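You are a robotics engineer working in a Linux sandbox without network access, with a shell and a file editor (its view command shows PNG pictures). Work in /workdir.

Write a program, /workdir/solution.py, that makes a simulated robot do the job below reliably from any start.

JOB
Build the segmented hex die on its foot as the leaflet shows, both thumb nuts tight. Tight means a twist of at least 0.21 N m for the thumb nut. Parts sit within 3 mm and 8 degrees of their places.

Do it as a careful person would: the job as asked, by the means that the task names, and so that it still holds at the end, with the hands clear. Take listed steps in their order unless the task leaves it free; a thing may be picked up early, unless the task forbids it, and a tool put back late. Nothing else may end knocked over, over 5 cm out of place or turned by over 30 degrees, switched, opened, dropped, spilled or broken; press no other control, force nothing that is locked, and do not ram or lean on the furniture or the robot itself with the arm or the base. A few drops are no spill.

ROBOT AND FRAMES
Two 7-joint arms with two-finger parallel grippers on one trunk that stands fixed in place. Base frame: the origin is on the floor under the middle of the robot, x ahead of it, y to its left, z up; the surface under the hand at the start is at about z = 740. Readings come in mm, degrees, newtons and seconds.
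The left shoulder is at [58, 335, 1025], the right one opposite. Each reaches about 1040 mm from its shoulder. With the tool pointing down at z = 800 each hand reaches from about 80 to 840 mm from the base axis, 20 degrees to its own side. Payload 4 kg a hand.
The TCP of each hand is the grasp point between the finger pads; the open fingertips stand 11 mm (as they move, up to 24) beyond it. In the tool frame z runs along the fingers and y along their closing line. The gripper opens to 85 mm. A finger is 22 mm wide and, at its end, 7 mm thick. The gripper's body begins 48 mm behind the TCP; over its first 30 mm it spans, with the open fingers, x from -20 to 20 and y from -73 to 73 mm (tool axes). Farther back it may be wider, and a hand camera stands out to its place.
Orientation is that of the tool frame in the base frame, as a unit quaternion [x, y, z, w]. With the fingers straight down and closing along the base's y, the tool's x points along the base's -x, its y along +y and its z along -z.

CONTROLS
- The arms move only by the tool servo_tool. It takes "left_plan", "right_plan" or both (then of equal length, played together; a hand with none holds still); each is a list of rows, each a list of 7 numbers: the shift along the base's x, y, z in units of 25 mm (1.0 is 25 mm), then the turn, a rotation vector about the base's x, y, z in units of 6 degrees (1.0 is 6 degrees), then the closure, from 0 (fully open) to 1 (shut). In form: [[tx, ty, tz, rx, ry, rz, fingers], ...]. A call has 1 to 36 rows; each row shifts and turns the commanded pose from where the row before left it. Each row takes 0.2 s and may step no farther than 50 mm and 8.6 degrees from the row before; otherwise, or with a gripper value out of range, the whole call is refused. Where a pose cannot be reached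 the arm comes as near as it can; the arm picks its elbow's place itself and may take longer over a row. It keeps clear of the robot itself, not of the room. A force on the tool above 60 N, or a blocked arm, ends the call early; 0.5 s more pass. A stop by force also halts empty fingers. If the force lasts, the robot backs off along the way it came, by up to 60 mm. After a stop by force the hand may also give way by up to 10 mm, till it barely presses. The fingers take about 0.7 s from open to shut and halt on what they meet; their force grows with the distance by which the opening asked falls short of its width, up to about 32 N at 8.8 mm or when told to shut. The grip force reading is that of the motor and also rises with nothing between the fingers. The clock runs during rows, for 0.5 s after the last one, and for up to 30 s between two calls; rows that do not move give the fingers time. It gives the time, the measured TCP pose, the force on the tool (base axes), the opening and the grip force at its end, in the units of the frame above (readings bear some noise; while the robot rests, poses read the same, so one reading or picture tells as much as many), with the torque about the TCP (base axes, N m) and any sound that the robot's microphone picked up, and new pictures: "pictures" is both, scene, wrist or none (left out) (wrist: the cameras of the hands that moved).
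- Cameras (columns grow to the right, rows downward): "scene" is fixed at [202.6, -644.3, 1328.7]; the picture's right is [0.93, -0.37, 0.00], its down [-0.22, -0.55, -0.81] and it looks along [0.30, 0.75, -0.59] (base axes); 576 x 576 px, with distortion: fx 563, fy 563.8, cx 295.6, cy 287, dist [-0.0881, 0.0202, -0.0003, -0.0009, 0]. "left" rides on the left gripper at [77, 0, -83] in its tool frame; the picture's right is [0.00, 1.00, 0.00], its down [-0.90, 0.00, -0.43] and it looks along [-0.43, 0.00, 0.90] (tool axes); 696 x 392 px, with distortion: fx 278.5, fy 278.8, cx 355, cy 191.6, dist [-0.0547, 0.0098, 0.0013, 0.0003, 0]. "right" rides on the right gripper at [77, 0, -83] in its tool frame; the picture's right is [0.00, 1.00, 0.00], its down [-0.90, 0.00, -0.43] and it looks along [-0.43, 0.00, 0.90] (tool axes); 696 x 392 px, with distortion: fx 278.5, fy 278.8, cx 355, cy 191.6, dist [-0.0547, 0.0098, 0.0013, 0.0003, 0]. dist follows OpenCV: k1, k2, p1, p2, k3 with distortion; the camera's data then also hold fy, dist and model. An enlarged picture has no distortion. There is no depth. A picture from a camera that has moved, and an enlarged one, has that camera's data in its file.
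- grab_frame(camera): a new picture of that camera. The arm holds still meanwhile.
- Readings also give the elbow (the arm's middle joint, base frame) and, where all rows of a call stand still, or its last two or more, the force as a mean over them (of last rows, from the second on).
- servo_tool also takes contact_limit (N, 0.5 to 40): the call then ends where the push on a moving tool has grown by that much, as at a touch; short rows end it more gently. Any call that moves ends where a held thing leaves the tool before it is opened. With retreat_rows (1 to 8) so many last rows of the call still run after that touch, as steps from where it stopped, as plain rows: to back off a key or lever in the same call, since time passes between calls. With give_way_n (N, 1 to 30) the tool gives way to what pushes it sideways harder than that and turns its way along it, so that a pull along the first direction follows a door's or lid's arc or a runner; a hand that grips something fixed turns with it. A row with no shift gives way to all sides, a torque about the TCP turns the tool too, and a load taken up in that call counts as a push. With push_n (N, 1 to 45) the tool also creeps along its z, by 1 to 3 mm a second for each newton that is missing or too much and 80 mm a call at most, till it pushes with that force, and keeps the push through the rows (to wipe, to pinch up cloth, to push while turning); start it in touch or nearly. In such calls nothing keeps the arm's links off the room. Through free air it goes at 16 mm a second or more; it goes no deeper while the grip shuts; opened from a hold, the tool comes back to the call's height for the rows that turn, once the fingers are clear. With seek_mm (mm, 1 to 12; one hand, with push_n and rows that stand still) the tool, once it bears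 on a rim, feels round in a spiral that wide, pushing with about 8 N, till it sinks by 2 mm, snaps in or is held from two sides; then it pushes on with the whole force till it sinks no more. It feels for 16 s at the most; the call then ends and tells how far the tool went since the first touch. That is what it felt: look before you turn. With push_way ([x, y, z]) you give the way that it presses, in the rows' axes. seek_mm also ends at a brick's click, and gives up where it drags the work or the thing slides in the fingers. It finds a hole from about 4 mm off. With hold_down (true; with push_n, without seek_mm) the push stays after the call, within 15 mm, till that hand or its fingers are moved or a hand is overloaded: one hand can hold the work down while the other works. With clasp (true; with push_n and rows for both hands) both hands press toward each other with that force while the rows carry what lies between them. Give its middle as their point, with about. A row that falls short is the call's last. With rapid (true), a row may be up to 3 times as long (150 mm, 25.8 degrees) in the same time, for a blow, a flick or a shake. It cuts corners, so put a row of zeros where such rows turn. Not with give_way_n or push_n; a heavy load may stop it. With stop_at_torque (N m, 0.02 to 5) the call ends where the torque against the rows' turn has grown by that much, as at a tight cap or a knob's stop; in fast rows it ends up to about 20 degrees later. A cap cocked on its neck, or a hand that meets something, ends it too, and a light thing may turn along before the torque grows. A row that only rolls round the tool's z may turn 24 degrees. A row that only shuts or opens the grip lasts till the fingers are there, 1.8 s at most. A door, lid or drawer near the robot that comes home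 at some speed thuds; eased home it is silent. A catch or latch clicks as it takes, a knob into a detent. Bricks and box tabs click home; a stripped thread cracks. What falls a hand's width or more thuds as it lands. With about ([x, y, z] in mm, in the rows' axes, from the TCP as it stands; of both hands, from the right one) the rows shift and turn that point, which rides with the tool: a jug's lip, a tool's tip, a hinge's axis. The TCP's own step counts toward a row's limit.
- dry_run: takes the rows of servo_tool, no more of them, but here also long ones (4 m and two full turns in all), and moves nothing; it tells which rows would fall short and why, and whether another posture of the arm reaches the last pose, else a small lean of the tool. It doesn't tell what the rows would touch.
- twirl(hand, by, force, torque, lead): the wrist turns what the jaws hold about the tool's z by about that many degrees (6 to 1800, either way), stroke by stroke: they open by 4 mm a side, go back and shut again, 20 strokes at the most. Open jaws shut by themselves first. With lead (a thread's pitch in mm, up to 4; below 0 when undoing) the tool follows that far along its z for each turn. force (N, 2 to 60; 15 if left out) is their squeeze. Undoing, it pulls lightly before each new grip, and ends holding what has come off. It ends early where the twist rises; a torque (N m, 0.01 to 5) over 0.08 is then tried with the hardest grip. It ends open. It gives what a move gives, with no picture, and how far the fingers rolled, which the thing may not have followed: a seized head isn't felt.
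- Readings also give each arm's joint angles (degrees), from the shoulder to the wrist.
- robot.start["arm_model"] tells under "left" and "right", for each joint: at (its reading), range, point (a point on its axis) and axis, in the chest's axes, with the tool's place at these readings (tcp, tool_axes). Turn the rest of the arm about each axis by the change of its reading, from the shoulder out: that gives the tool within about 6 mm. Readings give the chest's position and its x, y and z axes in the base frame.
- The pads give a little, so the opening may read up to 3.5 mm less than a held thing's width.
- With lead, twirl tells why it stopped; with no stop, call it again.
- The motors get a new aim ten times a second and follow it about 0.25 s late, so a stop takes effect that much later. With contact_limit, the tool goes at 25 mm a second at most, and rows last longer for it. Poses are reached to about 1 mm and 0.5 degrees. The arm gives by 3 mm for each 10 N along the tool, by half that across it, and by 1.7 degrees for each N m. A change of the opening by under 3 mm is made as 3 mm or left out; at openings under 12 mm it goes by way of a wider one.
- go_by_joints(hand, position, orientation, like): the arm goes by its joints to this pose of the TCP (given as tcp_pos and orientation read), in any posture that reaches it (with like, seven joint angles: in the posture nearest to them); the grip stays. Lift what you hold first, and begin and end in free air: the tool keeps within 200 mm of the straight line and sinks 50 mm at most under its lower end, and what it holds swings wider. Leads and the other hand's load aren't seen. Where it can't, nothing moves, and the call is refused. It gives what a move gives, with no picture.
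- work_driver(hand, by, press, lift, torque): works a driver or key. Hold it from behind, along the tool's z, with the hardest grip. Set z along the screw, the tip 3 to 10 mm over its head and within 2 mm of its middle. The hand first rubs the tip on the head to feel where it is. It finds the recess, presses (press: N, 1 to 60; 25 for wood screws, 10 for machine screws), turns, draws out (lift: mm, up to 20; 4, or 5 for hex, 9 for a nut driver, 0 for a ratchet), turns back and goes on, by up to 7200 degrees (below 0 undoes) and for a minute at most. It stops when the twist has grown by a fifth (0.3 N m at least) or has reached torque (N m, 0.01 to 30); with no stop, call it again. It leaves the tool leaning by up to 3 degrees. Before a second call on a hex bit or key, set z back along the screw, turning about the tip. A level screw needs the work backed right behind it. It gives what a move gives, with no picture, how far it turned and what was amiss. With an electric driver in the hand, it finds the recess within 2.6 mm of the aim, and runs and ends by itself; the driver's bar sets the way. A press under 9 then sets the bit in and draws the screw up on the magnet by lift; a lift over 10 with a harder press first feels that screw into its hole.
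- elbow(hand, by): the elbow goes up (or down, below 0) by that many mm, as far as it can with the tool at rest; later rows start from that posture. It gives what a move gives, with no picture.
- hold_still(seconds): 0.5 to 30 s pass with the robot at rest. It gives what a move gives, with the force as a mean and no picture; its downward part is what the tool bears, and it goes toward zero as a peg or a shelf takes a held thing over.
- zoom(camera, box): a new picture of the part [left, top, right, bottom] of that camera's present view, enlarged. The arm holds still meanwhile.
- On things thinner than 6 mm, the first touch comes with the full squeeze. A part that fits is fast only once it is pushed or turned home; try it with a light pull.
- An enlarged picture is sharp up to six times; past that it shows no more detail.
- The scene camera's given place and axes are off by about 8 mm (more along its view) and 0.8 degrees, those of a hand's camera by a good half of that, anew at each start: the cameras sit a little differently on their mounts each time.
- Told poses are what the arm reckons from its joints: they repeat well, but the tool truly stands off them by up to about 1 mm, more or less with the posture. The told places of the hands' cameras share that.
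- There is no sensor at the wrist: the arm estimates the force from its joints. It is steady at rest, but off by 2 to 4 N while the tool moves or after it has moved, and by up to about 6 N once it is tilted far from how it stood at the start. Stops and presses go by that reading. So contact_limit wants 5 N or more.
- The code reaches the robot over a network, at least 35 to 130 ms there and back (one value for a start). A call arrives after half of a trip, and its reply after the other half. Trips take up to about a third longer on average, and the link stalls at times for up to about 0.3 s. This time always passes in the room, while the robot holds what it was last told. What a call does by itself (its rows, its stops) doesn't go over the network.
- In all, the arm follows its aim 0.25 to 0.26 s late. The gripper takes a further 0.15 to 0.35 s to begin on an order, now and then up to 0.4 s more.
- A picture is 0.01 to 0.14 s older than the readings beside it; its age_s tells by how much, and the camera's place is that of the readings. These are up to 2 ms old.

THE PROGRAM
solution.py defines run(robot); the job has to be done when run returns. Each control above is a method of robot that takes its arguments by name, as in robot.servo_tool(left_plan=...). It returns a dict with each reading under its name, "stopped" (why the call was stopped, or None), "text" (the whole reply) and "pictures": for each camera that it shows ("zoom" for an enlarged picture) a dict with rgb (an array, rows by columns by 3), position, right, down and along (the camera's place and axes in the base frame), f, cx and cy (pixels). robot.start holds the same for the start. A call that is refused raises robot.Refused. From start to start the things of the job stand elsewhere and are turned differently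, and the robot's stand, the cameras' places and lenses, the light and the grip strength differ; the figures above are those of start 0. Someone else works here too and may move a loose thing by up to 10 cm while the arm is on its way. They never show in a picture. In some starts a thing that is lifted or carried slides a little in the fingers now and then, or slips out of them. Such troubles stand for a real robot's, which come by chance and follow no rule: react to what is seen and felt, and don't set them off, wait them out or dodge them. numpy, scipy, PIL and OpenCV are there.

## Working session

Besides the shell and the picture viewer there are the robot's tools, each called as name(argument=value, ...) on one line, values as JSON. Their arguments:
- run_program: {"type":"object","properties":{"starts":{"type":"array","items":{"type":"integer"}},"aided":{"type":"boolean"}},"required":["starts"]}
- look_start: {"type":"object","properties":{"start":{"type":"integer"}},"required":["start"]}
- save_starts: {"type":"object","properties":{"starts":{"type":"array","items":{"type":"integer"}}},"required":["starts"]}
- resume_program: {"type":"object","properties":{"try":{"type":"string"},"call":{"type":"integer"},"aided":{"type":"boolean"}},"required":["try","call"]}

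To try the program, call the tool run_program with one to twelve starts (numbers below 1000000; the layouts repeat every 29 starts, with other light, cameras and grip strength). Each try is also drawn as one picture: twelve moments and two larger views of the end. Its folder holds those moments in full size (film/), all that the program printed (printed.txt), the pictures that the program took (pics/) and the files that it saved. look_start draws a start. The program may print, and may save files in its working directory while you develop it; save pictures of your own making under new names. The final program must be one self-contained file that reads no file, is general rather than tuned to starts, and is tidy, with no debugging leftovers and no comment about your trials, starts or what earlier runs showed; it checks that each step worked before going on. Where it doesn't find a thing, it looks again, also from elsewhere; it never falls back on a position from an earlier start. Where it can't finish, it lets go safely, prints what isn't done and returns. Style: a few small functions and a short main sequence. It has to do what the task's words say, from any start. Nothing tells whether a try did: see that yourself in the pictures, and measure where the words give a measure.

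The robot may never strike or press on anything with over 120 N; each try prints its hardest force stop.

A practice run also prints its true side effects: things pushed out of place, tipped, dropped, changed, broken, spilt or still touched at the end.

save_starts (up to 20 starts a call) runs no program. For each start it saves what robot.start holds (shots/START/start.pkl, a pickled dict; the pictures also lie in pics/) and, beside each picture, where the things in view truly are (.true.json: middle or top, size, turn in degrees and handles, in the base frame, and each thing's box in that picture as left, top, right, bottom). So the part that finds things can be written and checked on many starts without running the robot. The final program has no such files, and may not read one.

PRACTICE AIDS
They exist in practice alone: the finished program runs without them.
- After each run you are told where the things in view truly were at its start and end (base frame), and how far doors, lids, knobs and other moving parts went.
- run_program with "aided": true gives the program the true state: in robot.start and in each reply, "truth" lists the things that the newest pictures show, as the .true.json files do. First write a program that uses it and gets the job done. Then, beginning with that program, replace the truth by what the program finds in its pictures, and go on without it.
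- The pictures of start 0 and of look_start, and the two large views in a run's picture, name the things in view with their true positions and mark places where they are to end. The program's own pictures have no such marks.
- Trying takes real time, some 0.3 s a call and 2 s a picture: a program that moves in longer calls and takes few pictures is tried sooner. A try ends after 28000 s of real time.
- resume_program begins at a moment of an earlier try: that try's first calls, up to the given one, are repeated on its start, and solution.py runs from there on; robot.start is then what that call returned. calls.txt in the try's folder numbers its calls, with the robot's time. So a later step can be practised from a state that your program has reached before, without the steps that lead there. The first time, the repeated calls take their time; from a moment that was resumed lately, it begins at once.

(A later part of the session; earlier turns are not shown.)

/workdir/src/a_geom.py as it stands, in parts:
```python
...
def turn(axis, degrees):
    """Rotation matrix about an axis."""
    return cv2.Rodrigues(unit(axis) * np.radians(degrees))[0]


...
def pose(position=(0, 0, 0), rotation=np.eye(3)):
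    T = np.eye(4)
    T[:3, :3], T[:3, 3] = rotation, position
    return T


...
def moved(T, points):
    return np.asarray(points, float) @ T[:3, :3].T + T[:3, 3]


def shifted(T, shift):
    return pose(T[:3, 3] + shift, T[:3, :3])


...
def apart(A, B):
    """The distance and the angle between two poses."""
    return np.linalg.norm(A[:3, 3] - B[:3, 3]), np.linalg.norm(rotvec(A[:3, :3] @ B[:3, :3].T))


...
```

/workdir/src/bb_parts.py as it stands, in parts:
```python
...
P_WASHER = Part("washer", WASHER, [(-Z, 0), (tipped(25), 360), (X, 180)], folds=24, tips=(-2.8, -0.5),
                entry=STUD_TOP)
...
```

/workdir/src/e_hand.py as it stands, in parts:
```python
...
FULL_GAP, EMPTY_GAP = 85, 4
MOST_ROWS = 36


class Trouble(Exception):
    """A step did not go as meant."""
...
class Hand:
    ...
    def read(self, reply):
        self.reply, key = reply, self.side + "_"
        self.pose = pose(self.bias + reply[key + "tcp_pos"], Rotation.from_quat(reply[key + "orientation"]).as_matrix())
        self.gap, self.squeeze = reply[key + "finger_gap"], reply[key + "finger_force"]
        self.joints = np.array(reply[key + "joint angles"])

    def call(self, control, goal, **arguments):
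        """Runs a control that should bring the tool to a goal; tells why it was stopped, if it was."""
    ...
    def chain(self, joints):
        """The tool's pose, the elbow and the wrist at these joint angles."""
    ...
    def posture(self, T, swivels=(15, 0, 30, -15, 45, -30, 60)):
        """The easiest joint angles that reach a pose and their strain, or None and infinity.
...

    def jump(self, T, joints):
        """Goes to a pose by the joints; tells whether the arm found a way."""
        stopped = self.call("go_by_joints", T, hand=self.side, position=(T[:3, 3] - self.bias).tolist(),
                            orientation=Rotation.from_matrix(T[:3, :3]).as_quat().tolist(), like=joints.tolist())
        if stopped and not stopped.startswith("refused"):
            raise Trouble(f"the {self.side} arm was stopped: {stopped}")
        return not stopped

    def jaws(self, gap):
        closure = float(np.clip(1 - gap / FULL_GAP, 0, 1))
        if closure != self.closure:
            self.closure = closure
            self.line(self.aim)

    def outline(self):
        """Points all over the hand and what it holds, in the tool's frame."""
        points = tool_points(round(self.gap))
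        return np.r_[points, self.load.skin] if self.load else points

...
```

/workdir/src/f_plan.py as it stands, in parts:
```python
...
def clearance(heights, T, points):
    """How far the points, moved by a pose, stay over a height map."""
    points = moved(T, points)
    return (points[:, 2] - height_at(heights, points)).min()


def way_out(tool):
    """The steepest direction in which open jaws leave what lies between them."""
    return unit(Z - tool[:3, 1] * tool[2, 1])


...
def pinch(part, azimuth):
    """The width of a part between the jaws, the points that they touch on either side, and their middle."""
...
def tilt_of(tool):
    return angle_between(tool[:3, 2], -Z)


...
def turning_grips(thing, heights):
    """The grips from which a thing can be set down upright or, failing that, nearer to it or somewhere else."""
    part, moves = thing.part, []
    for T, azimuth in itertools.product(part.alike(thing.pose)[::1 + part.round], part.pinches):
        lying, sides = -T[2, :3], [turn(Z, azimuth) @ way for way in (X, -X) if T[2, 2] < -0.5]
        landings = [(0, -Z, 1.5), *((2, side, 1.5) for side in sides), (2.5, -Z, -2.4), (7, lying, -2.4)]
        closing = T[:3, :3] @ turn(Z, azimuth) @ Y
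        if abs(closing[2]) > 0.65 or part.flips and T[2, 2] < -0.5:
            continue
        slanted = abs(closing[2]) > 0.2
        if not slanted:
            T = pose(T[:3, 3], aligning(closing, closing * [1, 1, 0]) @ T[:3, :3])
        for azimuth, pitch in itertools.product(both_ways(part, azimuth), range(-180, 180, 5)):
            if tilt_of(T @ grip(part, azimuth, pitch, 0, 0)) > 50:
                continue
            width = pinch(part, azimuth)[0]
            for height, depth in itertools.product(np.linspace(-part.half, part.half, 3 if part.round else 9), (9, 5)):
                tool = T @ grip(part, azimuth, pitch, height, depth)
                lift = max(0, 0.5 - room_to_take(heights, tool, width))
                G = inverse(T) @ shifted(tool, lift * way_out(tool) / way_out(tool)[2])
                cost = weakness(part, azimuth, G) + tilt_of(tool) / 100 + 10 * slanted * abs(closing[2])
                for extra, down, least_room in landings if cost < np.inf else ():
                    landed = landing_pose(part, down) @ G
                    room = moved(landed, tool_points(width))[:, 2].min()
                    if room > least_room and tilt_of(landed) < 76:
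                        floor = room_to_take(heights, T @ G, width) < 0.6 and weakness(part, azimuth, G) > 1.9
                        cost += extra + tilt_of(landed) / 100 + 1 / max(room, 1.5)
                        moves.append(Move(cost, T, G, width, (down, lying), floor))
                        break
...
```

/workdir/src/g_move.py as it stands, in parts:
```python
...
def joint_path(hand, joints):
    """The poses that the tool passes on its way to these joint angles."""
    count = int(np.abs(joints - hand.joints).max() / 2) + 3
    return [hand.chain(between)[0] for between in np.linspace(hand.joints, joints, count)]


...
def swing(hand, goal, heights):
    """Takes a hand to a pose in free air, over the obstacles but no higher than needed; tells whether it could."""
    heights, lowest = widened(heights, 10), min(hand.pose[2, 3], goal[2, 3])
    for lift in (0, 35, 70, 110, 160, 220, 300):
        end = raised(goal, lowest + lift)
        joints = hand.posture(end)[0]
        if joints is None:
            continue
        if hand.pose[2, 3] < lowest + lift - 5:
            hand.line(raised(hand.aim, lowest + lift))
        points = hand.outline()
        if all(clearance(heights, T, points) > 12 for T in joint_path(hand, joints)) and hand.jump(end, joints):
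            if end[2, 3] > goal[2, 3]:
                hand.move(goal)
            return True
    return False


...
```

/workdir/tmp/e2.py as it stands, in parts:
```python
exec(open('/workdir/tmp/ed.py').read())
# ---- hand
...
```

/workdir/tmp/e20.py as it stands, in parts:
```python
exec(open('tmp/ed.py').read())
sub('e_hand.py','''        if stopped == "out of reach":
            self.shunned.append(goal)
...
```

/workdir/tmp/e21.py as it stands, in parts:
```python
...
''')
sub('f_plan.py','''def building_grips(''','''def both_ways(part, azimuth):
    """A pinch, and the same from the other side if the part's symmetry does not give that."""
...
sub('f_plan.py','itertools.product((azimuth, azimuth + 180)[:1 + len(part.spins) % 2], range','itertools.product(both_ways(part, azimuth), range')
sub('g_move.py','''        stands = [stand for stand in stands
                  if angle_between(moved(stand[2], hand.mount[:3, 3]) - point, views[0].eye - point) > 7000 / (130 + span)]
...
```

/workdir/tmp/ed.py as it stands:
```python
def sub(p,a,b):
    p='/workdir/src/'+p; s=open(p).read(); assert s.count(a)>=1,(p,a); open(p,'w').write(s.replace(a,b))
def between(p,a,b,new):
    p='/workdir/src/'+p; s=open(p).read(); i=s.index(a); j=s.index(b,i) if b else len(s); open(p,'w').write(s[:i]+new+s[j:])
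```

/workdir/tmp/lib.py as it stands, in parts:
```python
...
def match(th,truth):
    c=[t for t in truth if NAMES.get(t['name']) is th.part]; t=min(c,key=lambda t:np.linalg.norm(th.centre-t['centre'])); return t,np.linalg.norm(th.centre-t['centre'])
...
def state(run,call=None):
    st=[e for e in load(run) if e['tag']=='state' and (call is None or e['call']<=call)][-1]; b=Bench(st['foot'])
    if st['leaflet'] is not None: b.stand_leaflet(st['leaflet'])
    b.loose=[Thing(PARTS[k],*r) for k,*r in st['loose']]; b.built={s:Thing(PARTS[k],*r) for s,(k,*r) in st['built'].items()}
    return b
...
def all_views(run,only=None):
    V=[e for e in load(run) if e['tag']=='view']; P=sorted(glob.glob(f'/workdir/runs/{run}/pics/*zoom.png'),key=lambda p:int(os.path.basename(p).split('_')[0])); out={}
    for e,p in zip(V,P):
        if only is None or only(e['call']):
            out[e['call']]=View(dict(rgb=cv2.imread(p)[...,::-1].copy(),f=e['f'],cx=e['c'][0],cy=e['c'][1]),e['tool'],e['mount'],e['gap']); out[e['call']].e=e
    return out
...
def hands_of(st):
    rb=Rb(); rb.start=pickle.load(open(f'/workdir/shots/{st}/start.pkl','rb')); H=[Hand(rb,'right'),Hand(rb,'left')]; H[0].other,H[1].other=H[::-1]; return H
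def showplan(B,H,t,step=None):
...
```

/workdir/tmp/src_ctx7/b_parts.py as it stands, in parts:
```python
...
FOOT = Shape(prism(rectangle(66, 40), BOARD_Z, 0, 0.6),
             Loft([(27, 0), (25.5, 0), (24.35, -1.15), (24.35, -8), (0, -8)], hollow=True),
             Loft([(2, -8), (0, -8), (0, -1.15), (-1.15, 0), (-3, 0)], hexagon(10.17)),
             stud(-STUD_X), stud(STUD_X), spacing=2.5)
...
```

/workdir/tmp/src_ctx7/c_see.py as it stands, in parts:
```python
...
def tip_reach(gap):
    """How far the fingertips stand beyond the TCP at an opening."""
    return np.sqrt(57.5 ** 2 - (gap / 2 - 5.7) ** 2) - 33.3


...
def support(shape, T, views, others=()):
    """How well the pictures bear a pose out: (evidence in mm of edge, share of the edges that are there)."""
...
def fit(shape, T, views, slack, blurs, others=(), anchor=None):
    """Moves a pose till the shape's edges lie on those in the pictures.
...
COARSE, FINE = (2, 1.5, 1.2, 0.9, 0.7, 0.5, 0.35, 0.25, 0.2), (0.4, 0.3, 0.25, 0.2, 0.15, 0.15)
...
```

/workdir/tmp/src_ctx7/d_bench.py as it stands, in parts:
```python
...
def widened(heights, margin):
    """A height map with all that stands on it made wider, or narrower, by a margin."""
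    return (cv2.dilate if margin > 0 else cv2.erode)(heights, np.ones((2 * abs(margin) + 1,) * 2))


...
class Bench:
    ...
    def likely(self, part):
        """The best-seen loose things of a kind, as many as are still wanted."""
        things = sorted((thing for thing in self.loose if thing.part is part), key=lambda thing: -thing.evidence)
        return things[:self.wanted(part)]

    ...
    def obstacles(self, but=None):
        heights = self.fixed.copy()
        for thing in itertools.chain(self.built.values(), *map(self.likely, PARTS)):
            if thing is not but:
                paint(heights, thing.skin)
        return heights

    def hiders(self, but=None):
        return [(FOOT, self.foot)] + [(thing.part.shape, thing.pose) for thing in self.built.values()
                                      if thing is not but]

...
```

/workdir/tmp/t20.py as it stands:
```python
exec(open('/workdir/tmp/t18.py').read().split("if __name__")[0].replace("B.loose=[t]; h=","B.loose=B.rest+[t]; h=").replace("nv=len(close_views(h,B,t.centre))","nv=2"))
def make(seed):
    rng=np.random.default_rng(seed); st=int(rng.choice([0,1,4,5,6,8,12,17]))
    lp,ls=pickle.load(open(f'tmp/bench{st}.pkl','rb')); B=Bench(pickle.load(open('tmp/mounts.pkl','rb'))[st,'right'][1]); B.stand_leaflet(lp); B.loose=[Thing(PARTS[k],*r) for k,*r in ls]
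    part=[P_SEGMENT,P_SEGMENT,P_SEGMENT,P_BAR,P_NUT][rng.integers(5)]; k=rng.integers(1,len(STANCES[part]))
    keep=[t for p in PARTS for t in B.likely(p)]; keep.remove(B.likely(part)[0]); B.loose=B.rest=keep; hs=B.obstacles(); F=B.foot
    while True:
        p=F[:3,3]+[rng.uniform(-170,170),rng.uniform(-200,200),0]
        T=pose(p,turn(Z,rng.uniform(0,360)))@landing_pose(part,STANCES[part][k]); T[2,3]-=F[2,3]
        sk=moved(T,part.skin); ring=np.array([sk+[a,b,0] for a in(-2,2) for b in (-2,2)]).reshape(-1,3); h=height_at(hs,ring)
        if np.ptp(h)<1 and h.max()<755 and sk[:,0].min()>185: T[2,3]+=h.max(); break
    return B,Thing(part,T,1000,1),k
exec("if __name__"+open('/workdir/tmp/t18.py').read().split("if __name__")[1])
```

View /workdir/tmp/a.png

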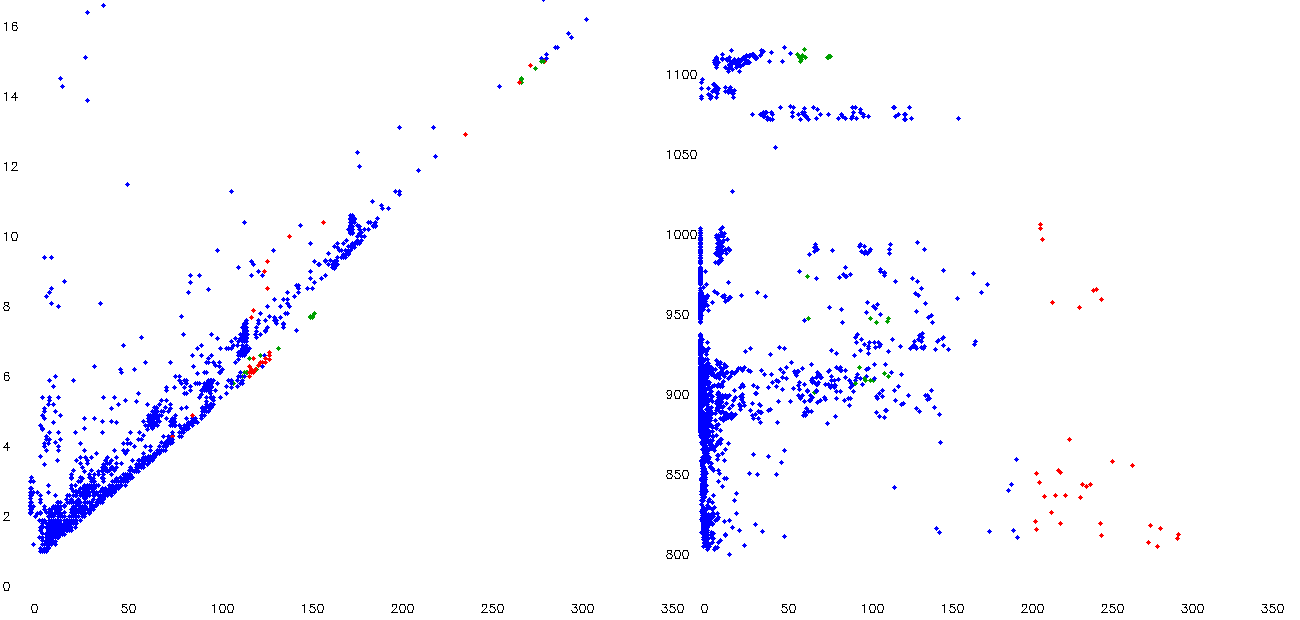

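```bash
cd /workdir; python - <<'E'
exec(open('/workdir/tmp/ed.py').read())
between('e_hand.py',"    def jump(self","    def jaws",'''    def jump(self, T, joints):
        """Goes to a pose by the joints, in legs too short for a detour; tells whether the arm found a way."""
        legs = np.linspace(self.joints, joints, int(np.abs(joints - self.joints)[:6].max() / LONGEST_LEG) + 2)[1:]
        for like, goal in zip(legs, [self.chain(like)[0] for like in legs[:-1]] + [T]):
            stopped = self.call("go_by_joints", goal, hand=self.side, position=(goal[:3, 3] - self.bias).tolist(),
                                orientation=Rotation.from_matrix(goal[:3, :3]).as_quat().tolist(), like=like.tolist())
            if stopped and stopped.startswith("refused"):
                return False
            if stopped:
                raise Trouble(f"the {self.side} arm was stopped: {stopped}")
        return True

''')
sub('e_hand.py',"MOST_ROWS = 36\n","MOST_ROWS, LONGEST_LEG = 36, 50\n")
sub('g_move.py','''        points = hand.outline()
        if all(clearance(heights, T, points) > 12 for T in joint_path(hand, joints)) and hand.jump(end, joints):
''','''        points, path = hand.outline(), joint_path(hand, joints)
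        margins = [12 + min(apart(T, path[0])[0], apart(T, path[-1])[0], 200) / 5 for T in path]
        if all(clearance(heights, T, points) > margin for T, margin in zip(path, margins)) and hand.jump(end, joints):
''')
sub('f_plan.py',"tilt_of(tool) / 100 + 10 * slanted * abs(closing[2])","tilt_of(tool) / 100 + 10 * abs(closing[2])")
sub('f_plan.py','''        slanted = abs(closing[2]) > 0.2
        if not slanted:
''','''        if abs(closing[2]) < 0.2:
''')
E
cat > tmp/t23.py <<'E'
exec(open('/workdir/tmp/lib.py').read())
H=hands_of(14); B=state('024_start72',343); t=B.likely(P_WASHER)[0]; print(t.centre,t.pose[:3,2])
hs=widened(B.obstacles(but=t),2); ms=turning_grips(t,hs); n=0
for m in ms:
    tool=m.T@m.G; st=[h.posture(tool)[1] for h in H]; up=[h.posture(shifted(tool,60*way_out(tool)))[1] for h in H]
    if min(st)<9 and n<25: n+=1; print('%.2f'%m.cost,'axis',tool[:3,2],'close',tool[:3,1],'tip',moved(tool,[0,0,tip_reach(m.width)]),m.downs[1],m.floor,np.array(st),np.array(up))
showplan(B,H,t)
E
python tmp/t23.py
```

```text
[263.65 295.39 753.82] [-0.35 -0.    0.94]
4.99 axis [-0.26 -0.14 -0.96] close [-0.48  0.88 -0.  ] tip [260.12 293.48 756.08] [-0.31  0.18 -0.94] True [inf 2.1] [ inf 1.74]
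4.99 axis [-0.26 -0.14 -0.96] close [ 0.48 -0.88 -0.  ] tip [260.12 293.48 756.08] [ 0.31 -0.18 -0.94] True [inf 2.1] [ inf 1.74]
4.99 axis [-0.26  0.14 -0.96] close [-0.47 -0.88 -0.  ] tip [260.11 297.3  756.08] [ 0.31  0.18 -0.94] True [0.   1.82] [0.   1.48]
4.99 axis [-0.26  0.14 -0.96] close [0.47 0.88 0.  ] tip [260.11 297.3  756.08] [-0.31 -0.18 -0.94] True [0.   1.82] [0.   1.73]
5.27 axis [-0.08 -0.   -1.  ] close [-0.  1. -0.] tip [264.56 295.39 753.71] [-0.35 -0.   -0.94] False [ 0. inf] [ 0. inf]
5.27 axis [-0.08 -0.   -1.  ] close [ 0. -1.  0.] tip [264.56 295.39 753.71] [ 0.35  0.   -0.94] False [ 0. inf] [ 0. inf]
5.27 axis [-0.08 -0.   -1.  ] close [-0.  1. -0.] tip [264.86 295.39 753.71] [-0.35 -0.   -0.94] False [ 0. inf] [ 0. inf]
5.27 axis [-0.08 -0.   -1.  ] close [ 0. -1.  0.] tip [264.86 295.39 753.71] [ 0.35  0.   -0.94] False [ 0. inf] [ 0. inf]
5.27 axis [-0.33 -0.18 -0.93] close [-0.48  0.88 -0.  ] tip [259.47 293.13 756.98] [-0.31  0.18 -0.94] True [ inf 1.59] [ inf 1.29]
5.27 axis [-0.33 -0.18 -0.93] close [ 0.48 -0.88 -0.  ] tip [259.47 293.13 756.98] [ 0.31 -0.18 -0.94] True [ inf 1.59] [ inf 1.29]
5.27 axis [-0.33  0.18 -0.93] close [-0.47 -0.88 -0.  ] tip [259.46 297.65 756.98] [ 0.31  0.18 -0.94] True [0.   1.26] [0.   0.97]
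5.27 axis [-0.33  0.18 -0.93] close [0.47 0.88 0.  ] tip [259.46 297.65 756.98] [-0.31 -0.18 -0.94] True [0.   1.46] [0.   1.22]
5.28 axis [-0.4  -0.22 -0.89] close [-0.48  0.88 -0.  ] tip [258.84 292.79 757.86] [-0.31  0.18 -0.94] True [ inf 1.08] [ inf 0.85]
5.28 axis [-0.4   0.21 -0.89] close [0.47 0.88 0.  ] tip [258.83 297.99 757.86] [-0.31 -0.18 -0.94] True [0.   0.96] [0.   0.73]
5.28 axis [-0.4  -0.22 -0.89] close [ 0.48 -0.88 -0.  ] tip [258.84 292.79 757.86] [ 0.31 -0.18 -0.94] True [ inf 1.08] [ inf 0.85]
5.28 axis [-0.4   0.21 -0.89] close [-0.47 -0.88 -0.  ] tip [258.83 297.99 757.86] [ 0.31  0.18 -0.94] True [0.   0.71] [0.   0.48]
5.29 axis [-0.46 -0.25 -0.85] close [-0.48  0.88 -0.  ] tip [258.23 292.47 758.69] [-0.31  0.18 -0.94] True [ inf 0.58] [ inf 0.41]
5.29 axis [-0.46  0.25 -0.85] close [0.47 0.88 0.  ] tip [258.23 298.31 758.69] [-0.31 -0.18 -0.94] True [0.   0.42] [0.  0.5]
5.32 axis [-0.16 -0.   -0.99] close [-0.  1. -0.] tip [261.25 295.39 753.1 ] [-0.35 -0.   -0.94] False [ 0. inf] [0.   2.24]
5.32 axis [-0.16 -0.   -0.99] close [ 0. -1.  0.] tip [261.25 295.39 753.1 ] [ 0.35  0.   -0.94] False [ 0. inf] [0.   2.24]
5.41 axis [-0.53 -0.29 -0.8 ] close [-0.48  0.88 -0.  ] tip [257.66 292.16 759.49] [-0.31  0.18 -0.94] True [ inf 0.33] [ inf 0.25]
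5.41 axis [-0.53  0.28 -0.8 ] close [0.47 0.88 0.  ] tip [257.66 298.62 759.49] [-0.31 -0.18 -0.94] True [0.  0.5] [0.  0.5]
5.42 axis [-0.25 -0.   -0.97] close [-0.  1. -0.] tip [260.82 295.39 753.19] [-0.35 -0.   -0.94] False [0.   2.08] [0.   1.71]
5.42 axis [-0.25 -0.   -0.97] close [ 0. -1.  0.] tip [260.82 295.39 753.19] [ 0.35  0.   -0.94] False [0.   2.08] [0.   1.71]
5.45 axis [-0.33 -0.   -0.94] close [-0.  1. -0.] tip [260.4  295.39 753.31] [-0.35 -0.   -0.94] False [0.  1.5] [0.   1.19]
   washer [-141.77  234.79  -22.56] down[-0.35 -0.01 -0.94] right cost 16.3 tilt 17 cz 0.00 w 46.8 -> down [-0. -0. -1.] land [-100.01  215.44    1.43] axis [-0.5   0.29 -0.82] tip [-3.11 -0.    3.39] path 5 zmax 35 2.3s
```

```bash
cd /workdir; python - <<'E'
exec(open('/workdir/tmp/ed.py').read())
sub('f_plan.py',"""        closing = T[:3, :3] @ turn(Z, azimuth) @ Y
""","""        closing, width = T[:3, :3] @ turn(Z, azimuth) @ Y, pinch(part, azimuth)[0]
""")
sub('f_plan.py',"if abs(closing[2]) < 0.2:","if abs(closing[2]) < min(0.2, 4.8 / width):")
sub('f_plan.py',"""                continue
            width = pinch(part, azimuth)[0]
            for height""","""                continue
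            for height""")
E
sed -n '/^def turning_grips/,/^def landing_pose/p' src/f_plan.py; python tmp/t23.py | (head -8; tail -1);  time timeout 500 python tmp/t20.py 200 400
```

```text
def turning_grips(thing, heights):
    """The grips from which a thing can be set down upright or, failing that, nearer to it or somewhere else."""
    part, moves = thing.part, []
    for T, azimuth in itertools.product(part.alike(thing.pose)[::1 + part.round], part.pinches):
        lying, sides = -T[2, :3], [turn(Z, azimuth) @ way for way in (X, -X) if T[2, 2] < -0.5]
        landings = [(0, -Z, 1.5), *((2, side, 1.5) for side in sides), (2.5, -Z, -2.4), (7, lying, -2.4)]
        closing, width = T[:3, :3] @ turn(Z, azimuth) @ Y, pinch(part, azimuth)[0]
        if abs(closing[2]) > 0.65 or part.flips and T[2, 2] < -0.5:
            continue
        if abs(closing[2]) < min(0.2, 4.8 / width):
            T = pose(T[:3, 3], aligning(closing, closing * [1, 1, 0]) @ T[:3, :3])
        for azimuth, pitch in itertools.product(both_ways(part, azimuth), range(-180, 180, 5)):
            if tilt_of(T @ grip(part, azimuth, pitch, 0, 0)) > 50:
                continue
            for height, depth in itertools.product(np.linspace(-part.half, part.half, 3 if part.round else 9), (9, 5)):
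                tool = T @ grip(part, azimuth, pitch, height, depth)
                lift = max(0, 0.5 - room_to_take(heights, tool, width))
                G = inverse(T) @ shifted(tool, lift * way_out(tool) / way_out(tool)[2])
                cost = weakness(part, azimuth, G) + tilt_of(tool) / 100 + 10 * abs(closing[2])
                for extra, down, least_room in landings if cost < np.inf else ():
                    landed = landing_pose(part, down) @ G
                    room = moved(landed, tool_points(width))[:, 2].min()
                    if room > least_room and tilt_of(landed) < 76:
                        floor = room_to_take(heights, T @ G, width) < 0.6 and weakness(part, azimuth, G) > 1.9
                        cost += extra + tilt_of(landed) / 100 + 1 / max(room, 1.5)
                        moves.append(Move(cost, T, G, width, (down, lying), floor))
                        break
    return sorted(moves, key=lambda move: move.cost)


def landing_pose(part, down):
[263.65 295.39 753.82] [-0.35 -0.    0.94]
5.27 axis [-0.08 -0.   -1.  ] close [-0.  1. -0.] tip [264.56 295.39 753.71] [-0.35 -0.   -0.94] False [ 0. inf] [ 0. inf]
5.27 axis [-0.08 -0.   -1.  ] close [ 0. -1.  0.] tip [264.56 295.39 753.71] [ 0.35  0.   -0.94] False [ 0. inf] [ 0. inf]
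5.27 axis [-0.08 -0.   -1.  ] close [-0.  1. -0.] tip [264.86 295.39 753.71] [-0.35 -0.   -0.94] False [ 0. inf] [ 0. inf]
5.27 axis [-0.08 -0.   -1.  ] close [ 0. -1.  0.] tip [264.86 295.39 753.71] [ 0.35  0.   -0.94] False [ 0. inf] [ 0. inf]
5.32 axis [-0.16 -0.   -0.99] close [-0.  1. -0.] tip [261.25 295.39 753.1 ] [-0.35 -0.   -0.94] False [ 0. inf] [0.   2.24]
5.32 axis [-0.16 -0.   -0.99] close [ 0. -1.  0.] tip [261.25 295.39 753.1 ] [ 0.35  0.   -0.94] False [ 0. inf] [0.   2.24]
5.42 axis [-0.25 -0.   -0.97] close [-0.  1. -0.] tip [260.82 295.39 753.19] [-0.35 -0.   -0.94] False [0.   2.08] [0.   1.71]
Counter({('ok', 1): 165, ('ok', 2): 20, ('NOPLAN', 0): 15})
NOPLAN 0 220 foot[455.33 -39.92] thumb nut k2 [544.  -5. 765.]
NOPLAN 0 223 foot[455.86  59.83] thumb nut k2 [515. -15. 765.]
NOPLAN 0 230 foot[454.15  59.95] segment k3 [599. 255. 748.]
NOPLAN 0 238 foot[454.4  -88.98] segment k1 [608. -52. 747.]
NOPLAN 0 254 foot[455.86  59.83] segment k3 [541. -68. 760.]
NOPLAN 0 266 foot[554.86 -90.25] segment k1 [403.  22. 747.]
NOPLAN 0 268 foot[454.4  -88.98] thumb nut k1 [527. -66. 760.]
NOPLAN 0 285 foot[454.4  -88.98] segment k2 [ 611. -271.  747.]
NOPLAN 0 291 foot[504.75  60.4 ] segment k1 [539. 159. 759.]
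NOPLAN 0 293 foot[504.75  60.4 ] hex bar k1 [654. 104. 750.]
NOPLAN 0 297 foot[404.14 -39.78] segment k3 [ 571. -231.  748.]
NOPLAN 0 309 foot[454.15  59.95] segment k1 [619. 106. 746.]
NOPLAN 0 334 foot[454.4  -88.98] segment k1 [ 302. -162.  747.]
NOPLAN 0 337 foot[455.86  59.83] segment k1 [ 611. -125.  746.]
NOPLAN 0 389 foot[404.14 -39.78] segment k2 [ 568. -235.  747.]
real	3m34.505s
user	7m1.661s
sys	0m1.983s
```

```bash
cd /workdir; sed "s#open('/workdir/tmp/t18.py').read().split(\"if __name__\")\[0\]#open('/workdir/tmp/t18.py').read().replace('lib.py','lib_old.py').split(\"if __name__\")[0]#" tmp/t20.py > tmp/t20o.py; python tmp/t20o.py 0 0 220,223,230,238,254,266,268,285,291,293,297,309,334,337,389; python tmp/t23.py | tail -1
```

```text
Counter({('NOPLAN', 0): 15})
NOPLAN 0 220 foot[455.33 -39.92] thumb nut k2 [544.  -5. 765.]
NOPLAN 0 223 foot[455.86  59.83] thumb nut k2 [515. -15. 765.]
NOPLAN 0 230 foot[454.15  59.95] segment k3 [599. 255. 748.]
NOPLAN 0 238 foot[454.4  -88.98] segment k1 [608. -52. 747.]
NOPLAN 0 254 foot[455.86  59.83] segment k3 [541. -68. 760.]
NOPLAN 0 266 foot[554.86 -90.25] segment k1 [403.  22. 747.]
NOPLAN 0 268 foot[454.4  -88.98] thumb nut k1 [527. -66. 760.]
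NOPLAN 0 285 foot[454.4  -88.98] segment k2 [ 611. -271.  747.]
NOPLAN 0 291 foot[504.75  60.4 ] segment k1 [539. 159. 759.]
NOPLAN 0 293 foot[504.75  60.4 ] hex bar k1 [654. 104. 750.]
NOPLAN 0 297 foot[404.14 -39.78] segment k3 [ 571. -231.  748.]
NOPLAN 0 309 foot[454.15  59.95] segment k1 [619. 106. 746.]
NOPLAN 0 334 foot[454.4  -88.98] segment k1 [ 302. -162.  747.]
NOPLAN 0 337 foot[455.86  59.83] segment k1 [ 611. -125.  746.]
NOPLAN 0 389 foot[404.14 -39.78] segment k2 [ 568. -235.  747.]
   washer [-141.77  234.79  -22.56] down[-0.35 -0.01 -0.94] right cost 16.6 tilt 4 cz -0.00 w 46.8 -> down [-0. -0. -1.] land [-63.41 215.09   0.19] axis [-0.37  0.21 -0.91] tip [ 0.81  0.   -0.43] path 8 zmax 36 2.2s
```

```bash
cd /workdir; python - <<'E'
import re,glob,collections,numpy as np
D=collections.defaultdict(list); F=[]
for f in glob.glob('runs/02[0-4]_*/notes.txt'):
    for l in open(f):
        m=re.match(r'\[\d+\] lowered (.*?) \[(.*?)\] tips',l)
        if m: D[m.group(1)].append(float(m.group(2).split()[2]))
        m=re.match(r'\[\d+\] foot .*\((\S+) (\S+)\)',l)
        if m: F.append((float(m.group(2)),f,l.strip()))
for k,v in D.items():
    v=np.sort(v); print(k,len(v),np.round(v[[0,len(v)//10,len(v)//2]],1),np.round(v[-14:],1))
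v=np.sort(D['segment']); print(np.round(v[(v>1)&(v<9)],1), np.round(v[(v>11.7)],1))
F.sort(); print(len(F)); [print(x) for x in F[:12]]
E
```

```text
segment 231 [-0.6 -0.1  1.6] [11.8 11.8 11.8 11.8 11.9 11.9 12.  12.  12.  12.1 12.2 12.2 12.2 12.3]
stress ring 37 [-0.6 -0.3  0.1] [ 0.2  0.2  0.3  0.3  0.4  0.4  0.5  0.6  0.6  7.  17.6 18.2 25.8 27.7]
hex bar 34 [-0.   0.4  0.9] [1.  1.1 1.1 1.2 1.3 1.3 1.3 1.3 1.4 1.4 1.5 1.5 1.6 1.7]
washer 29 [-2.6 -0.1  0.3] [0.4 0.4 0.5 0.5 0.5 0.6 0.6 0.6 0.7 0.7 0.7 0.8 0.8 1.2]
clamp plate 35 [-0.1 -0.   0.3] [0.5 0.5 0.5 0.5 0.6 0.6 0.6 0.6 0.7 0.7 0.7 0.8 0.8 0.9]
thumb nut 58 [6.3 7.5 8.2] [8.3 8.4 8.4 8.4 8.4 8.4 8.4 8.5 8.6 8.6 8.7 8.7 8.7 8.9]
[1.  1.1 1.2 1.6 5.1 5.7 6.4] [11.7 11.8 11.8 11.8 11.8 11.8 11.8 11.8 11.8 11.8 11.9 11.9 12.  12.
 12.  12.1 12.2 12.2 12.2 12.3]
446
(0.26, 'runs/024_start72/notes.txt', '[531] foot [-0.63  0.31  0.03] 0.14 (5.70 0.26)')
(0.35, 'runs/024_start61/notes.txt', '[309] foot [-0.14 -0.45 -0.04] 0.16 (56.44 0.35)')
(0.4, 'runs/023_start29/notes.txt', '[375] foot [-0.03 -0.21  0.  ] 0.05 (91.07 0.40)')
(0.41, 'runs/024_start44/notes.txt', '[363] foot [0.08 0.02 0.01] 0.04 (91.69 0.41)')
(0.42, 'runs/021_start36/notes.txt', '[334] foot [-0.48 -0.21 -0.03] 0.27 (85.43 0.42)')
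(0.43, 'runs/023_start29/notes.txt', '[466] foot [-0.16  0.16  0.01] 0.01 (98.34 0.43)')
(0.45, 'runs/021_start39/notes.txt', '[352] foot [ 0.05 -0.11  0.01] 0.10 (114.84 0.45)')
(0.45, 'runs/021_start39/notes.txt', '[497] foot [-0.06  0.13  0.02] 0.19 (139.89 0.45)')
(0.45, 'runs/021_start40/notes.txt', '[304] foot [0.25 0.23 0.01] 0.10 (109.17 0.45)')
(0.45, 'runs/023_start29/notes.txt', '[552] foot [-0.24  0.47  0.  ] 0.09 (129.01 0.45)')
(0.46, 'runs/020_start1/notes.txt', '[79] foot [-0.58 -0.17 -0.03] 0.19 (163.94 0.46)')
(0.47, 'runs/020_start4/notes.txt', '[325] foot [ 0.42 -0.14 -0.01] 0.13 (115.30 0.47)')
```

```bash
cd /workdir; python - <<'E'
import cv2,numpy as np
a=[cv2.imread(p) for p in ('runs/024_start61/d0309_foot.jpg','runs/024_start44/d0363_foot.jpg')]
cv2.imwrite('tmp/a.png',np.hstack(a))
E
grep -n "TROUBLE" -B3 runs/024_start61/notes.txt runs/024_start33/notes.txt runs/024_start14/notes.txt runs/024_start43/notes.txt runs/024_start63/notes.txt | cut -c1-220 | sed 's#runs/024_##; s#/notes.txt##'
```

```text
start61-160-[441] close thumb nut 0.58 [513.58 -79.01 759.98] [-0.  0. -1.] (right 0.20 () False)
start61-161-[444] last look (80.58 0.55) [0.07 0.17 0.25]
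start61-162-[447] gripped 0.00 27.40 [ 0.45 -0.16 -0.72] 0.00 30.70
start61:163:[447] TROUBLE the fingers shut to 0 mm on the thumb nut
--
start33-80-[209] gripped 13.60 17.90 [ 0.27 -0.25  1.39] 45.00 43.80
start33-81-[211] load 0.50 [-5.11 -0.45 12.81] [-22.98   6.01 -20.06] (4.14 33.21 32.04 31.88)
start33-82-[213] load 0.46 [ 1.3   0.16 -2.39] [ 0.16 -3.77  0.1 ] (30.72 22.21 21.25 21.22)
start33:83:[213] TROUBLE the segment has turned in the fingers
--
start33-115-[272] foot [-0.06 -0.11  0.02] 0.02 (180.62 0.53)
start33-116-[274] lowered stress ring [-0.43 -0.05 17.63] tips 42.64
start33-117-[276] load 0.32 [ 0.12  0.03 -0.66] [-1.06 -5.77 -0.45] (63.25 35.37 -8.93 -12.02)
start33:118:[276] TROUBLE the stress ring sits badly in the fingers
--
start14-78-[207] gripped 17.60 17.90 [-0.43  0.18  0.04] 30.00 25.40
start14-79-[209] load 0.45 [ 1.7  -0.24 11.84] [-22.11  26.34  20.82] (-27.13 19.05 19.25 25.34)
start14-80-[211] load 0.46 [-1.4  -0.05 -0.21] [-0.04 -4.59  0.18] (29.80 7.71 7.23 2.89)
start14:81:[211] TROUBLE the segment has turned in the fingers
start14-82-[211] == step 5 recover clock 500.20 real 607 cpu 52
start14-83-[212] load 0.46 [-0.22  0.07 -1.26] [ 0.48 -2.16 -0.75] (29.47 1.16 5.00 14.19)
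start14-84-[214] load 0.50 [-1.03  0.17 -1.17] [-0.09 -5.44 -0.71] (41.36 17.64 13.43 4.81)
start14:85:[214] TROUBLE the segment has turned in the fingers
--
start14-125-[304] close washer 0.67 [263.65 294.96 752.25] [-0.35  0.02 -0.94] (right 14.41 ([-0. -0. -1.] [-0.3   0.17 -0.94]) True)
start14-126-[308] last look (147.64 0.53) [-0.15  0.19  0.62]
start14-127-[313] gripped 13.00 46.80 [-4.14  2.27  0.31] 7.12 25.70
start14:128:[313] TROUBLE the fingers shut to 13 mm on the washer
--
start43-78-[205] gripped 13.60 17.90 [-0.5   0.6   1.24] 30.00 39.70
start43-79-[207] load 0.45 [ 2.6  -0.22  2.12] [-24.01  21.61  21.64] (-33.96 22.75 27.01 19.74)
start43-80-[209] load 0.71 [-3.04  0.06 -5.73] [  0.94 -22.01  -1.19] (48.34 70.62 70.48 26.94)
start43:81:[209] TROUBLE the segment has turned in the fingers
--
start43-133-[317] close washer 0.70 [263.44 294.85 751.88] [-0.34  0.05 -0.94] (right 14.41 ([-0. -0. -1.] [-0.3   0.17 -0.94]) True)
start43-134-[321] last look (168.10 0.58) [-0.35 -0.04  0.5 ]
start43-135-[325] gripped 13.60 46.80 [-2.87  2.19  0.18] 7.32 39.80
start43:136:[325] TROUBLE the fingers shut to 14 mm on the washer
--
start43-147-[356] close washer 0.60 [333.1  219.13 756.28] [ 0. -0. -1.] (right 1.71 () False)
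start43-148-[361] last look (267.88 0.75) [-0.13  0.03  0.15]
start43-149-[364] gripped 46.70 46.80 [ 0.13  0.04 -0.79] 0.00 39.70
start43:150:[366] TROUBLE the washer has left the fingers
--
start63-100-[246] close stress ring 0.60 [410.21 110.82 761.22] [-0.29 -0.04 -0.96] (right 1.75 () False)
start63-101-[250] last look (470.53 0.80) [-0.19 -0.57 -0.04]
start63-102-[253] gripped 58.90 59.00 [ 0.63  0.05 -0.45] 17.23 38.30
start63:103:[255] TROUBLE the stress ring has left the fingers
--
start63-118-[296] gripped 23.20 23.10 [-0.09  0.09 -0.57] 25.00 38.60
start63-119-[298] load 0.76 [ 0.49  0.03 -0.78] [-0.13 -0.09 -0.22] (152.27 132.81 132.87 32.46)
start63-120-[300] load 0.84 [0.44 0.03 0.78] [ 2.93  0.26 -1.31] (174.88 152.04 152.05 152.09)
start63:121:[300] TROUBLE the hex bar has turned in the fingers
```

View /workdir/tmp/a.png

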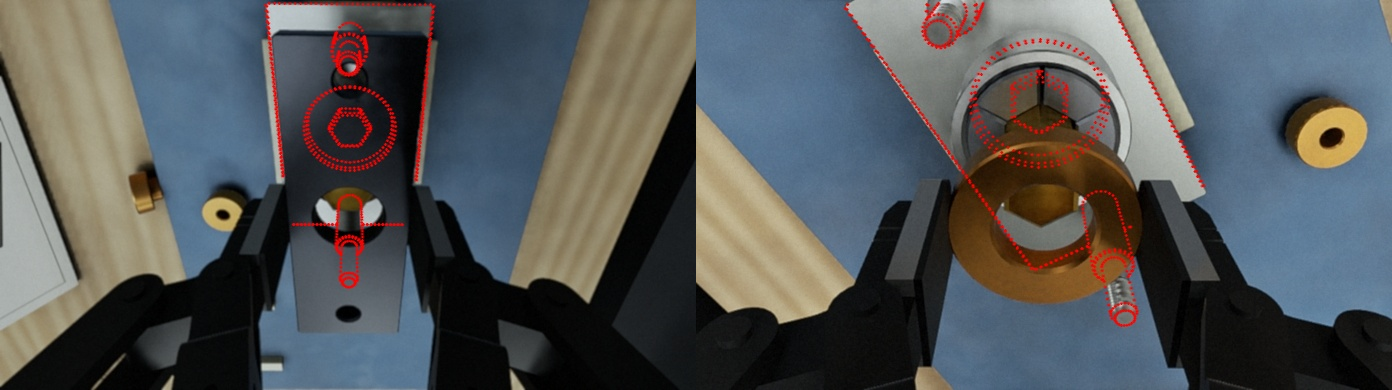

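```bash
cd /workdir; cat > tmp/t24.py <<'E'
exec(open('/workdir/tmp/lib.py').read())
import re
for run in ['024_start72','024_start61','024_start44','024_start14','021_start36','023_start29','021_start39']:
    calls=sorted({int(m.group(1)) for l in open(f'runs/{run}/notes.txt') for m in [re.match(r'\[(\d+)\] (sits|SITS)',l)] if m})
    V=all_views(run,lambda c:any(c in(k,k-2,k-3) for k in calls)); out=[]
    for c in calls:
        B=state(run,c-1); views=[V[k] for k in sorted(V) if c-3<=k<=c][-2:]
        T=fit(FOOT,B.foot,views,np.array([1,1,.5,.1,.1,.5]),COARSE[3:],B.hiders()[1:])
        out.append('%.2f/%.2f'%(support(FOOT,B.foot,views,B.hiders()[1:])[1],support(FOOT,T,views,B.hiders()[1:])[1]))
    print(run,*out)
E
python tmp/t24.py; sed -n '/^def fit/,$p' src/c_see.py
```

```text
024_start72 0.67/0.69 0.63/0.66 0.58/0.68 0.66/0.68 0.66/0.69 0.63/0.69 0.58/0.65 0.62/0.66 0.60/0.62 0.09/0.18 0.09/0.18 0.06/0.19 0.10/0.20 0.14/0.18
024_start61 0.57/0.63 0.66/0.66 0.61/0.63 0.63/0.62 0.57/0.58 0.62/0.63 0.52/0.53 0.54/0.59 0.59/0.63 0.34/0.35 0.56/0.62 0.47/0.59 0.53/0.61 0.46/0.57 0.51/0.62
024_start44 0.58/0.62 0.59/0.65 0.57/0.59 0.63/0.64 0.64/0.68 0.61/0.65 0.55/0.59 0.54/0.57 0.60/0.64 0.35/0.38 0.55/0.63 0.51/0.60 0.50/0.62 0.44/0.63
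024_start14 0.55/0.60 0.58/0.61 0.61/0.63 0.54/0.56 0.54/0.60 0.46/0.58 0.53/0.57 0.49/0.57 0.58/0.64 0.36/0.39 0.55/0.57 0.53/0.63 0.59/0.64 0.55/0.65
021_start36 0.55/0.60 0.54/0.59 0.49/0.57 0.55/0.57 0.58/0.59 0.57/0.58 0.50/0.51 0.54/0.56 0.59/0.61 0.34/0.33 0.58/0.61 0.57/0.61 0.48/0.58 0.45/0.57 0.44/0.53
023_start29 0.71/0.73 0.61/0.67 0.65/0.67 0.66/0.68 0.64/0.67 0.64/0.70 0.53/0.55 0.54/0.57 0.55/0.58 0.53/0.56 0.55/0.57 0.51/0.52 0.56/0.59 0.55/0.57 0.57/0.57 0.42/0.42 0.51/0.55 0.56/0.59 0.54/0.59 0.56/0.57
021_start39 0.64/0.65 0.60/0.60 0.60/0.62 0.58/0.60 0.59/0.62 0.63/0.65 0.54/0.56 0.59/0.60 0.57/0.60 0.34/0.37 0.58/0.61 0.51/0.63 0.51/0.58 0.50/0.58 0.52/0.60
def fit(shape, T, views, slack, blurs, others=(), anchor=None):
    """Moves a pose till the shape's edges lie on those in the pictures.

    `slack` tells how far it may stray from the anchor, along and about the base axes (mm, degrees).
    """
    anchor = T if anchor is None else anchor
    stiffness = np.diag(1 / np.r_[slack[:3], np.radians(slack[3:])] ** 2)
    damping = np.diag([1, 1, 1, 300, 300, 300]) * 0.02
    for step, blur in enumerate(blurs):
        if step % 3 == 0:
            shown = [(view, view.shown(shape, T, others)) for view in views]
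        strayed = np.r_[T[:3, 3] - anchor[:3, 3], cv2.Rodrigues(T[:3, :3] @ anchor[:3, :3].T)[0][:, 0]]
        normal, push = stiffness + damping / blur ** 2, -stiffness @ strayed
        for view, index in shown:
            if len(index):
                points, directions, gaps, weights = edge_rows(view, shape, T, index, blur)
                rows = np.c_[directions, np.cross(points - T[:3, 3], directions)]
                normal, push = normal + rows.T * weights @ rows, push + rows.T * weights @ gaps
        change = np.linalg.solve(normal, push)
        T = pose(T[:3, 3] + change[:3], cv2.Rodrigues(change[3:])[0] @ T[:3, :3])
    return T


COARSE, FINE = (2, 1.5, 1.2, 0.9, 0.7, 0.5, 0.35, 0.25, 0.2), (0.4, 0.3, 0.25, 0.2, 0.15, 0.15)


def polish(shape, T, views, slack, others=(), anchor=None):
    """A fine fit, begun from several sides, since every chamfer shows two edges."""
    anchor = T if anchor is None else anchor
    best = fit(shape, T, views, slack, FINE, others, anchor)
    score = support(shape, best, views, others)
    axes = views[0].camera[:3, :3]
    ray = unit(best[:3, 3] - views[0].camera[:3, 3])
    for shift in (*(sign * 0.8 * axes[:, k] for k in (0, 1) for sign in (1, -1)), 2 * ray, -2 * ray):
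        trial = fit(shape, shifted(best, shift), views, slack, FINE, others, anchor)
        trial_score = support(shape, trial, views, others)
        if trial_score[0] > score[0]:
            best, score = trial, trial_score
    return best, score
```

```bash
cd /workdir && ls && wc -l src/* && grep -n "part.fall + 1.5" src/*.py && grep -n "def inspect" -A40 src/h_job.py src/g_move.py src/d_bench.py | head -100
```

```text
build.py
pics
runs
shots
solution.py
src
start0
tmp
  188 src/a_geom.py
   50 src/b_parts.py
   73 src/bb_parts.py
  205 src/c_see.py
  203 src/d_bench.py
  169 src/e_hand.py
  220 src/f_plan.py
  219 src/g_move.py
  455 src/h_job.py
 1782 total
src/h_job.py:172:        if hand.pose[2, 3] - tool[2, 3] < part.fall + 1.5:
src/h_job.py:278:def inspect(bench, hand, step):
src/h_job.py-279-    """Looks whether the part of a step sits in its place; a segment may have come to any of the six."""
src/h_job.py-280-    part = PLACES[step][0]
src/h_job.py-281-    views = close_views(hand, bench, bench.place(step)[:3, 3])
src/h_job.py-282-    for k in [step] + [k for k, (other, _) in enumerate(PLACES) if other is part is P_SEGMENT and k != step]:
src/h_job.py-283-        thing = sighting(bench, views, k, [0])
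src/h_job.py-284-        if not sits_right(bench, thing, k) and (k == step or k in bench.built):
src/h_job.py-285-            thing = sighting(bench, views, k, range(-2, part.entry + 12 - round(PLACES[k][1][2, 3] - part.half), 2))
src/h_job.py-286-        note("sits" if sits_right(bench, thing, k) else "SITS NOT", k, part.name, thing.share, thing.centre - bench.place(k)[:3, 3], apart(thing.pose, bench.place(k))[1], **(dict(draw=(views[-1], part.shape, thing.pose)) if k == step else {}))  #D
src/h_job.py-287-        bench.built.pop(k, None)
src/h_job.py-288-        if sits_right(bench, thing, k):
src/h_job.py-289-            bench.forget(thing)
src/h_job.py-290-            bench.built[k] = Thing(part, bench.place(k))
src/h_job.py-291-        elif thing.share > 0.48 and bench.has_room(thing):
src/h_job.py-292-            bench.forget(thing)
src/h_job.py-293-            bench.loose.append(thing)
src/h_job.py-294-
src/h_job.py-295-
src/h_job.py-296-# ---------------------------------------------------------------- the job
src/h_job.py-297-
src/h_job.py-298-MOST_TRIES = 42
src/h_job.py-299-
src/h_job.py-300-
src/h_job.py-301-def at_work(hands):
src/h_job.py-302-    return min(hands, key=lambda hand: abs(hand.pose[1, 3]))
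src/h_job.py-303-
src/h_job.py-304-
src/h_job.py-305-def look_around(bench, hand, point, part):
src/h_job.py-306-    """Looks afresh at the things about a point, and for a part that may have fallen there."""
src/h_job.py-307-    point = np.r_[point[:2], bench.foot[2, 3] - 15]
src/h_job.py-308-    views = close_views(hand, bench, point, 240)
src/h_job.py-309-    bench.identify(views, point, (3, 3))
src/h_job.py-310-    if bench.misses(part) or np.linalg.norm(point - bench.foot[:3, 3]) < 40:
src/h_job.py-311-        bench.identify(views, point, (3, 3), part)
src/h_job.py-312-    note("around", point, [(t.part.name[-3:], t.share, np.round(t.centre).astype(int), round(angle_between(t.pose[:3, 2], Z))) for t in bench.loose if np.linalg.norm(t.centre-point)<170])  #D
src/h_job.py-313-
src/h_job.py-314-
src/h_job.py-315-def on_foot(bench, thing):
src/h_job.py-316-    return height_at(bench.ground, thing.centre) > bench.foot[2, 3] - 1
src/h_job.py-317-
src/h_job.py-318-
```

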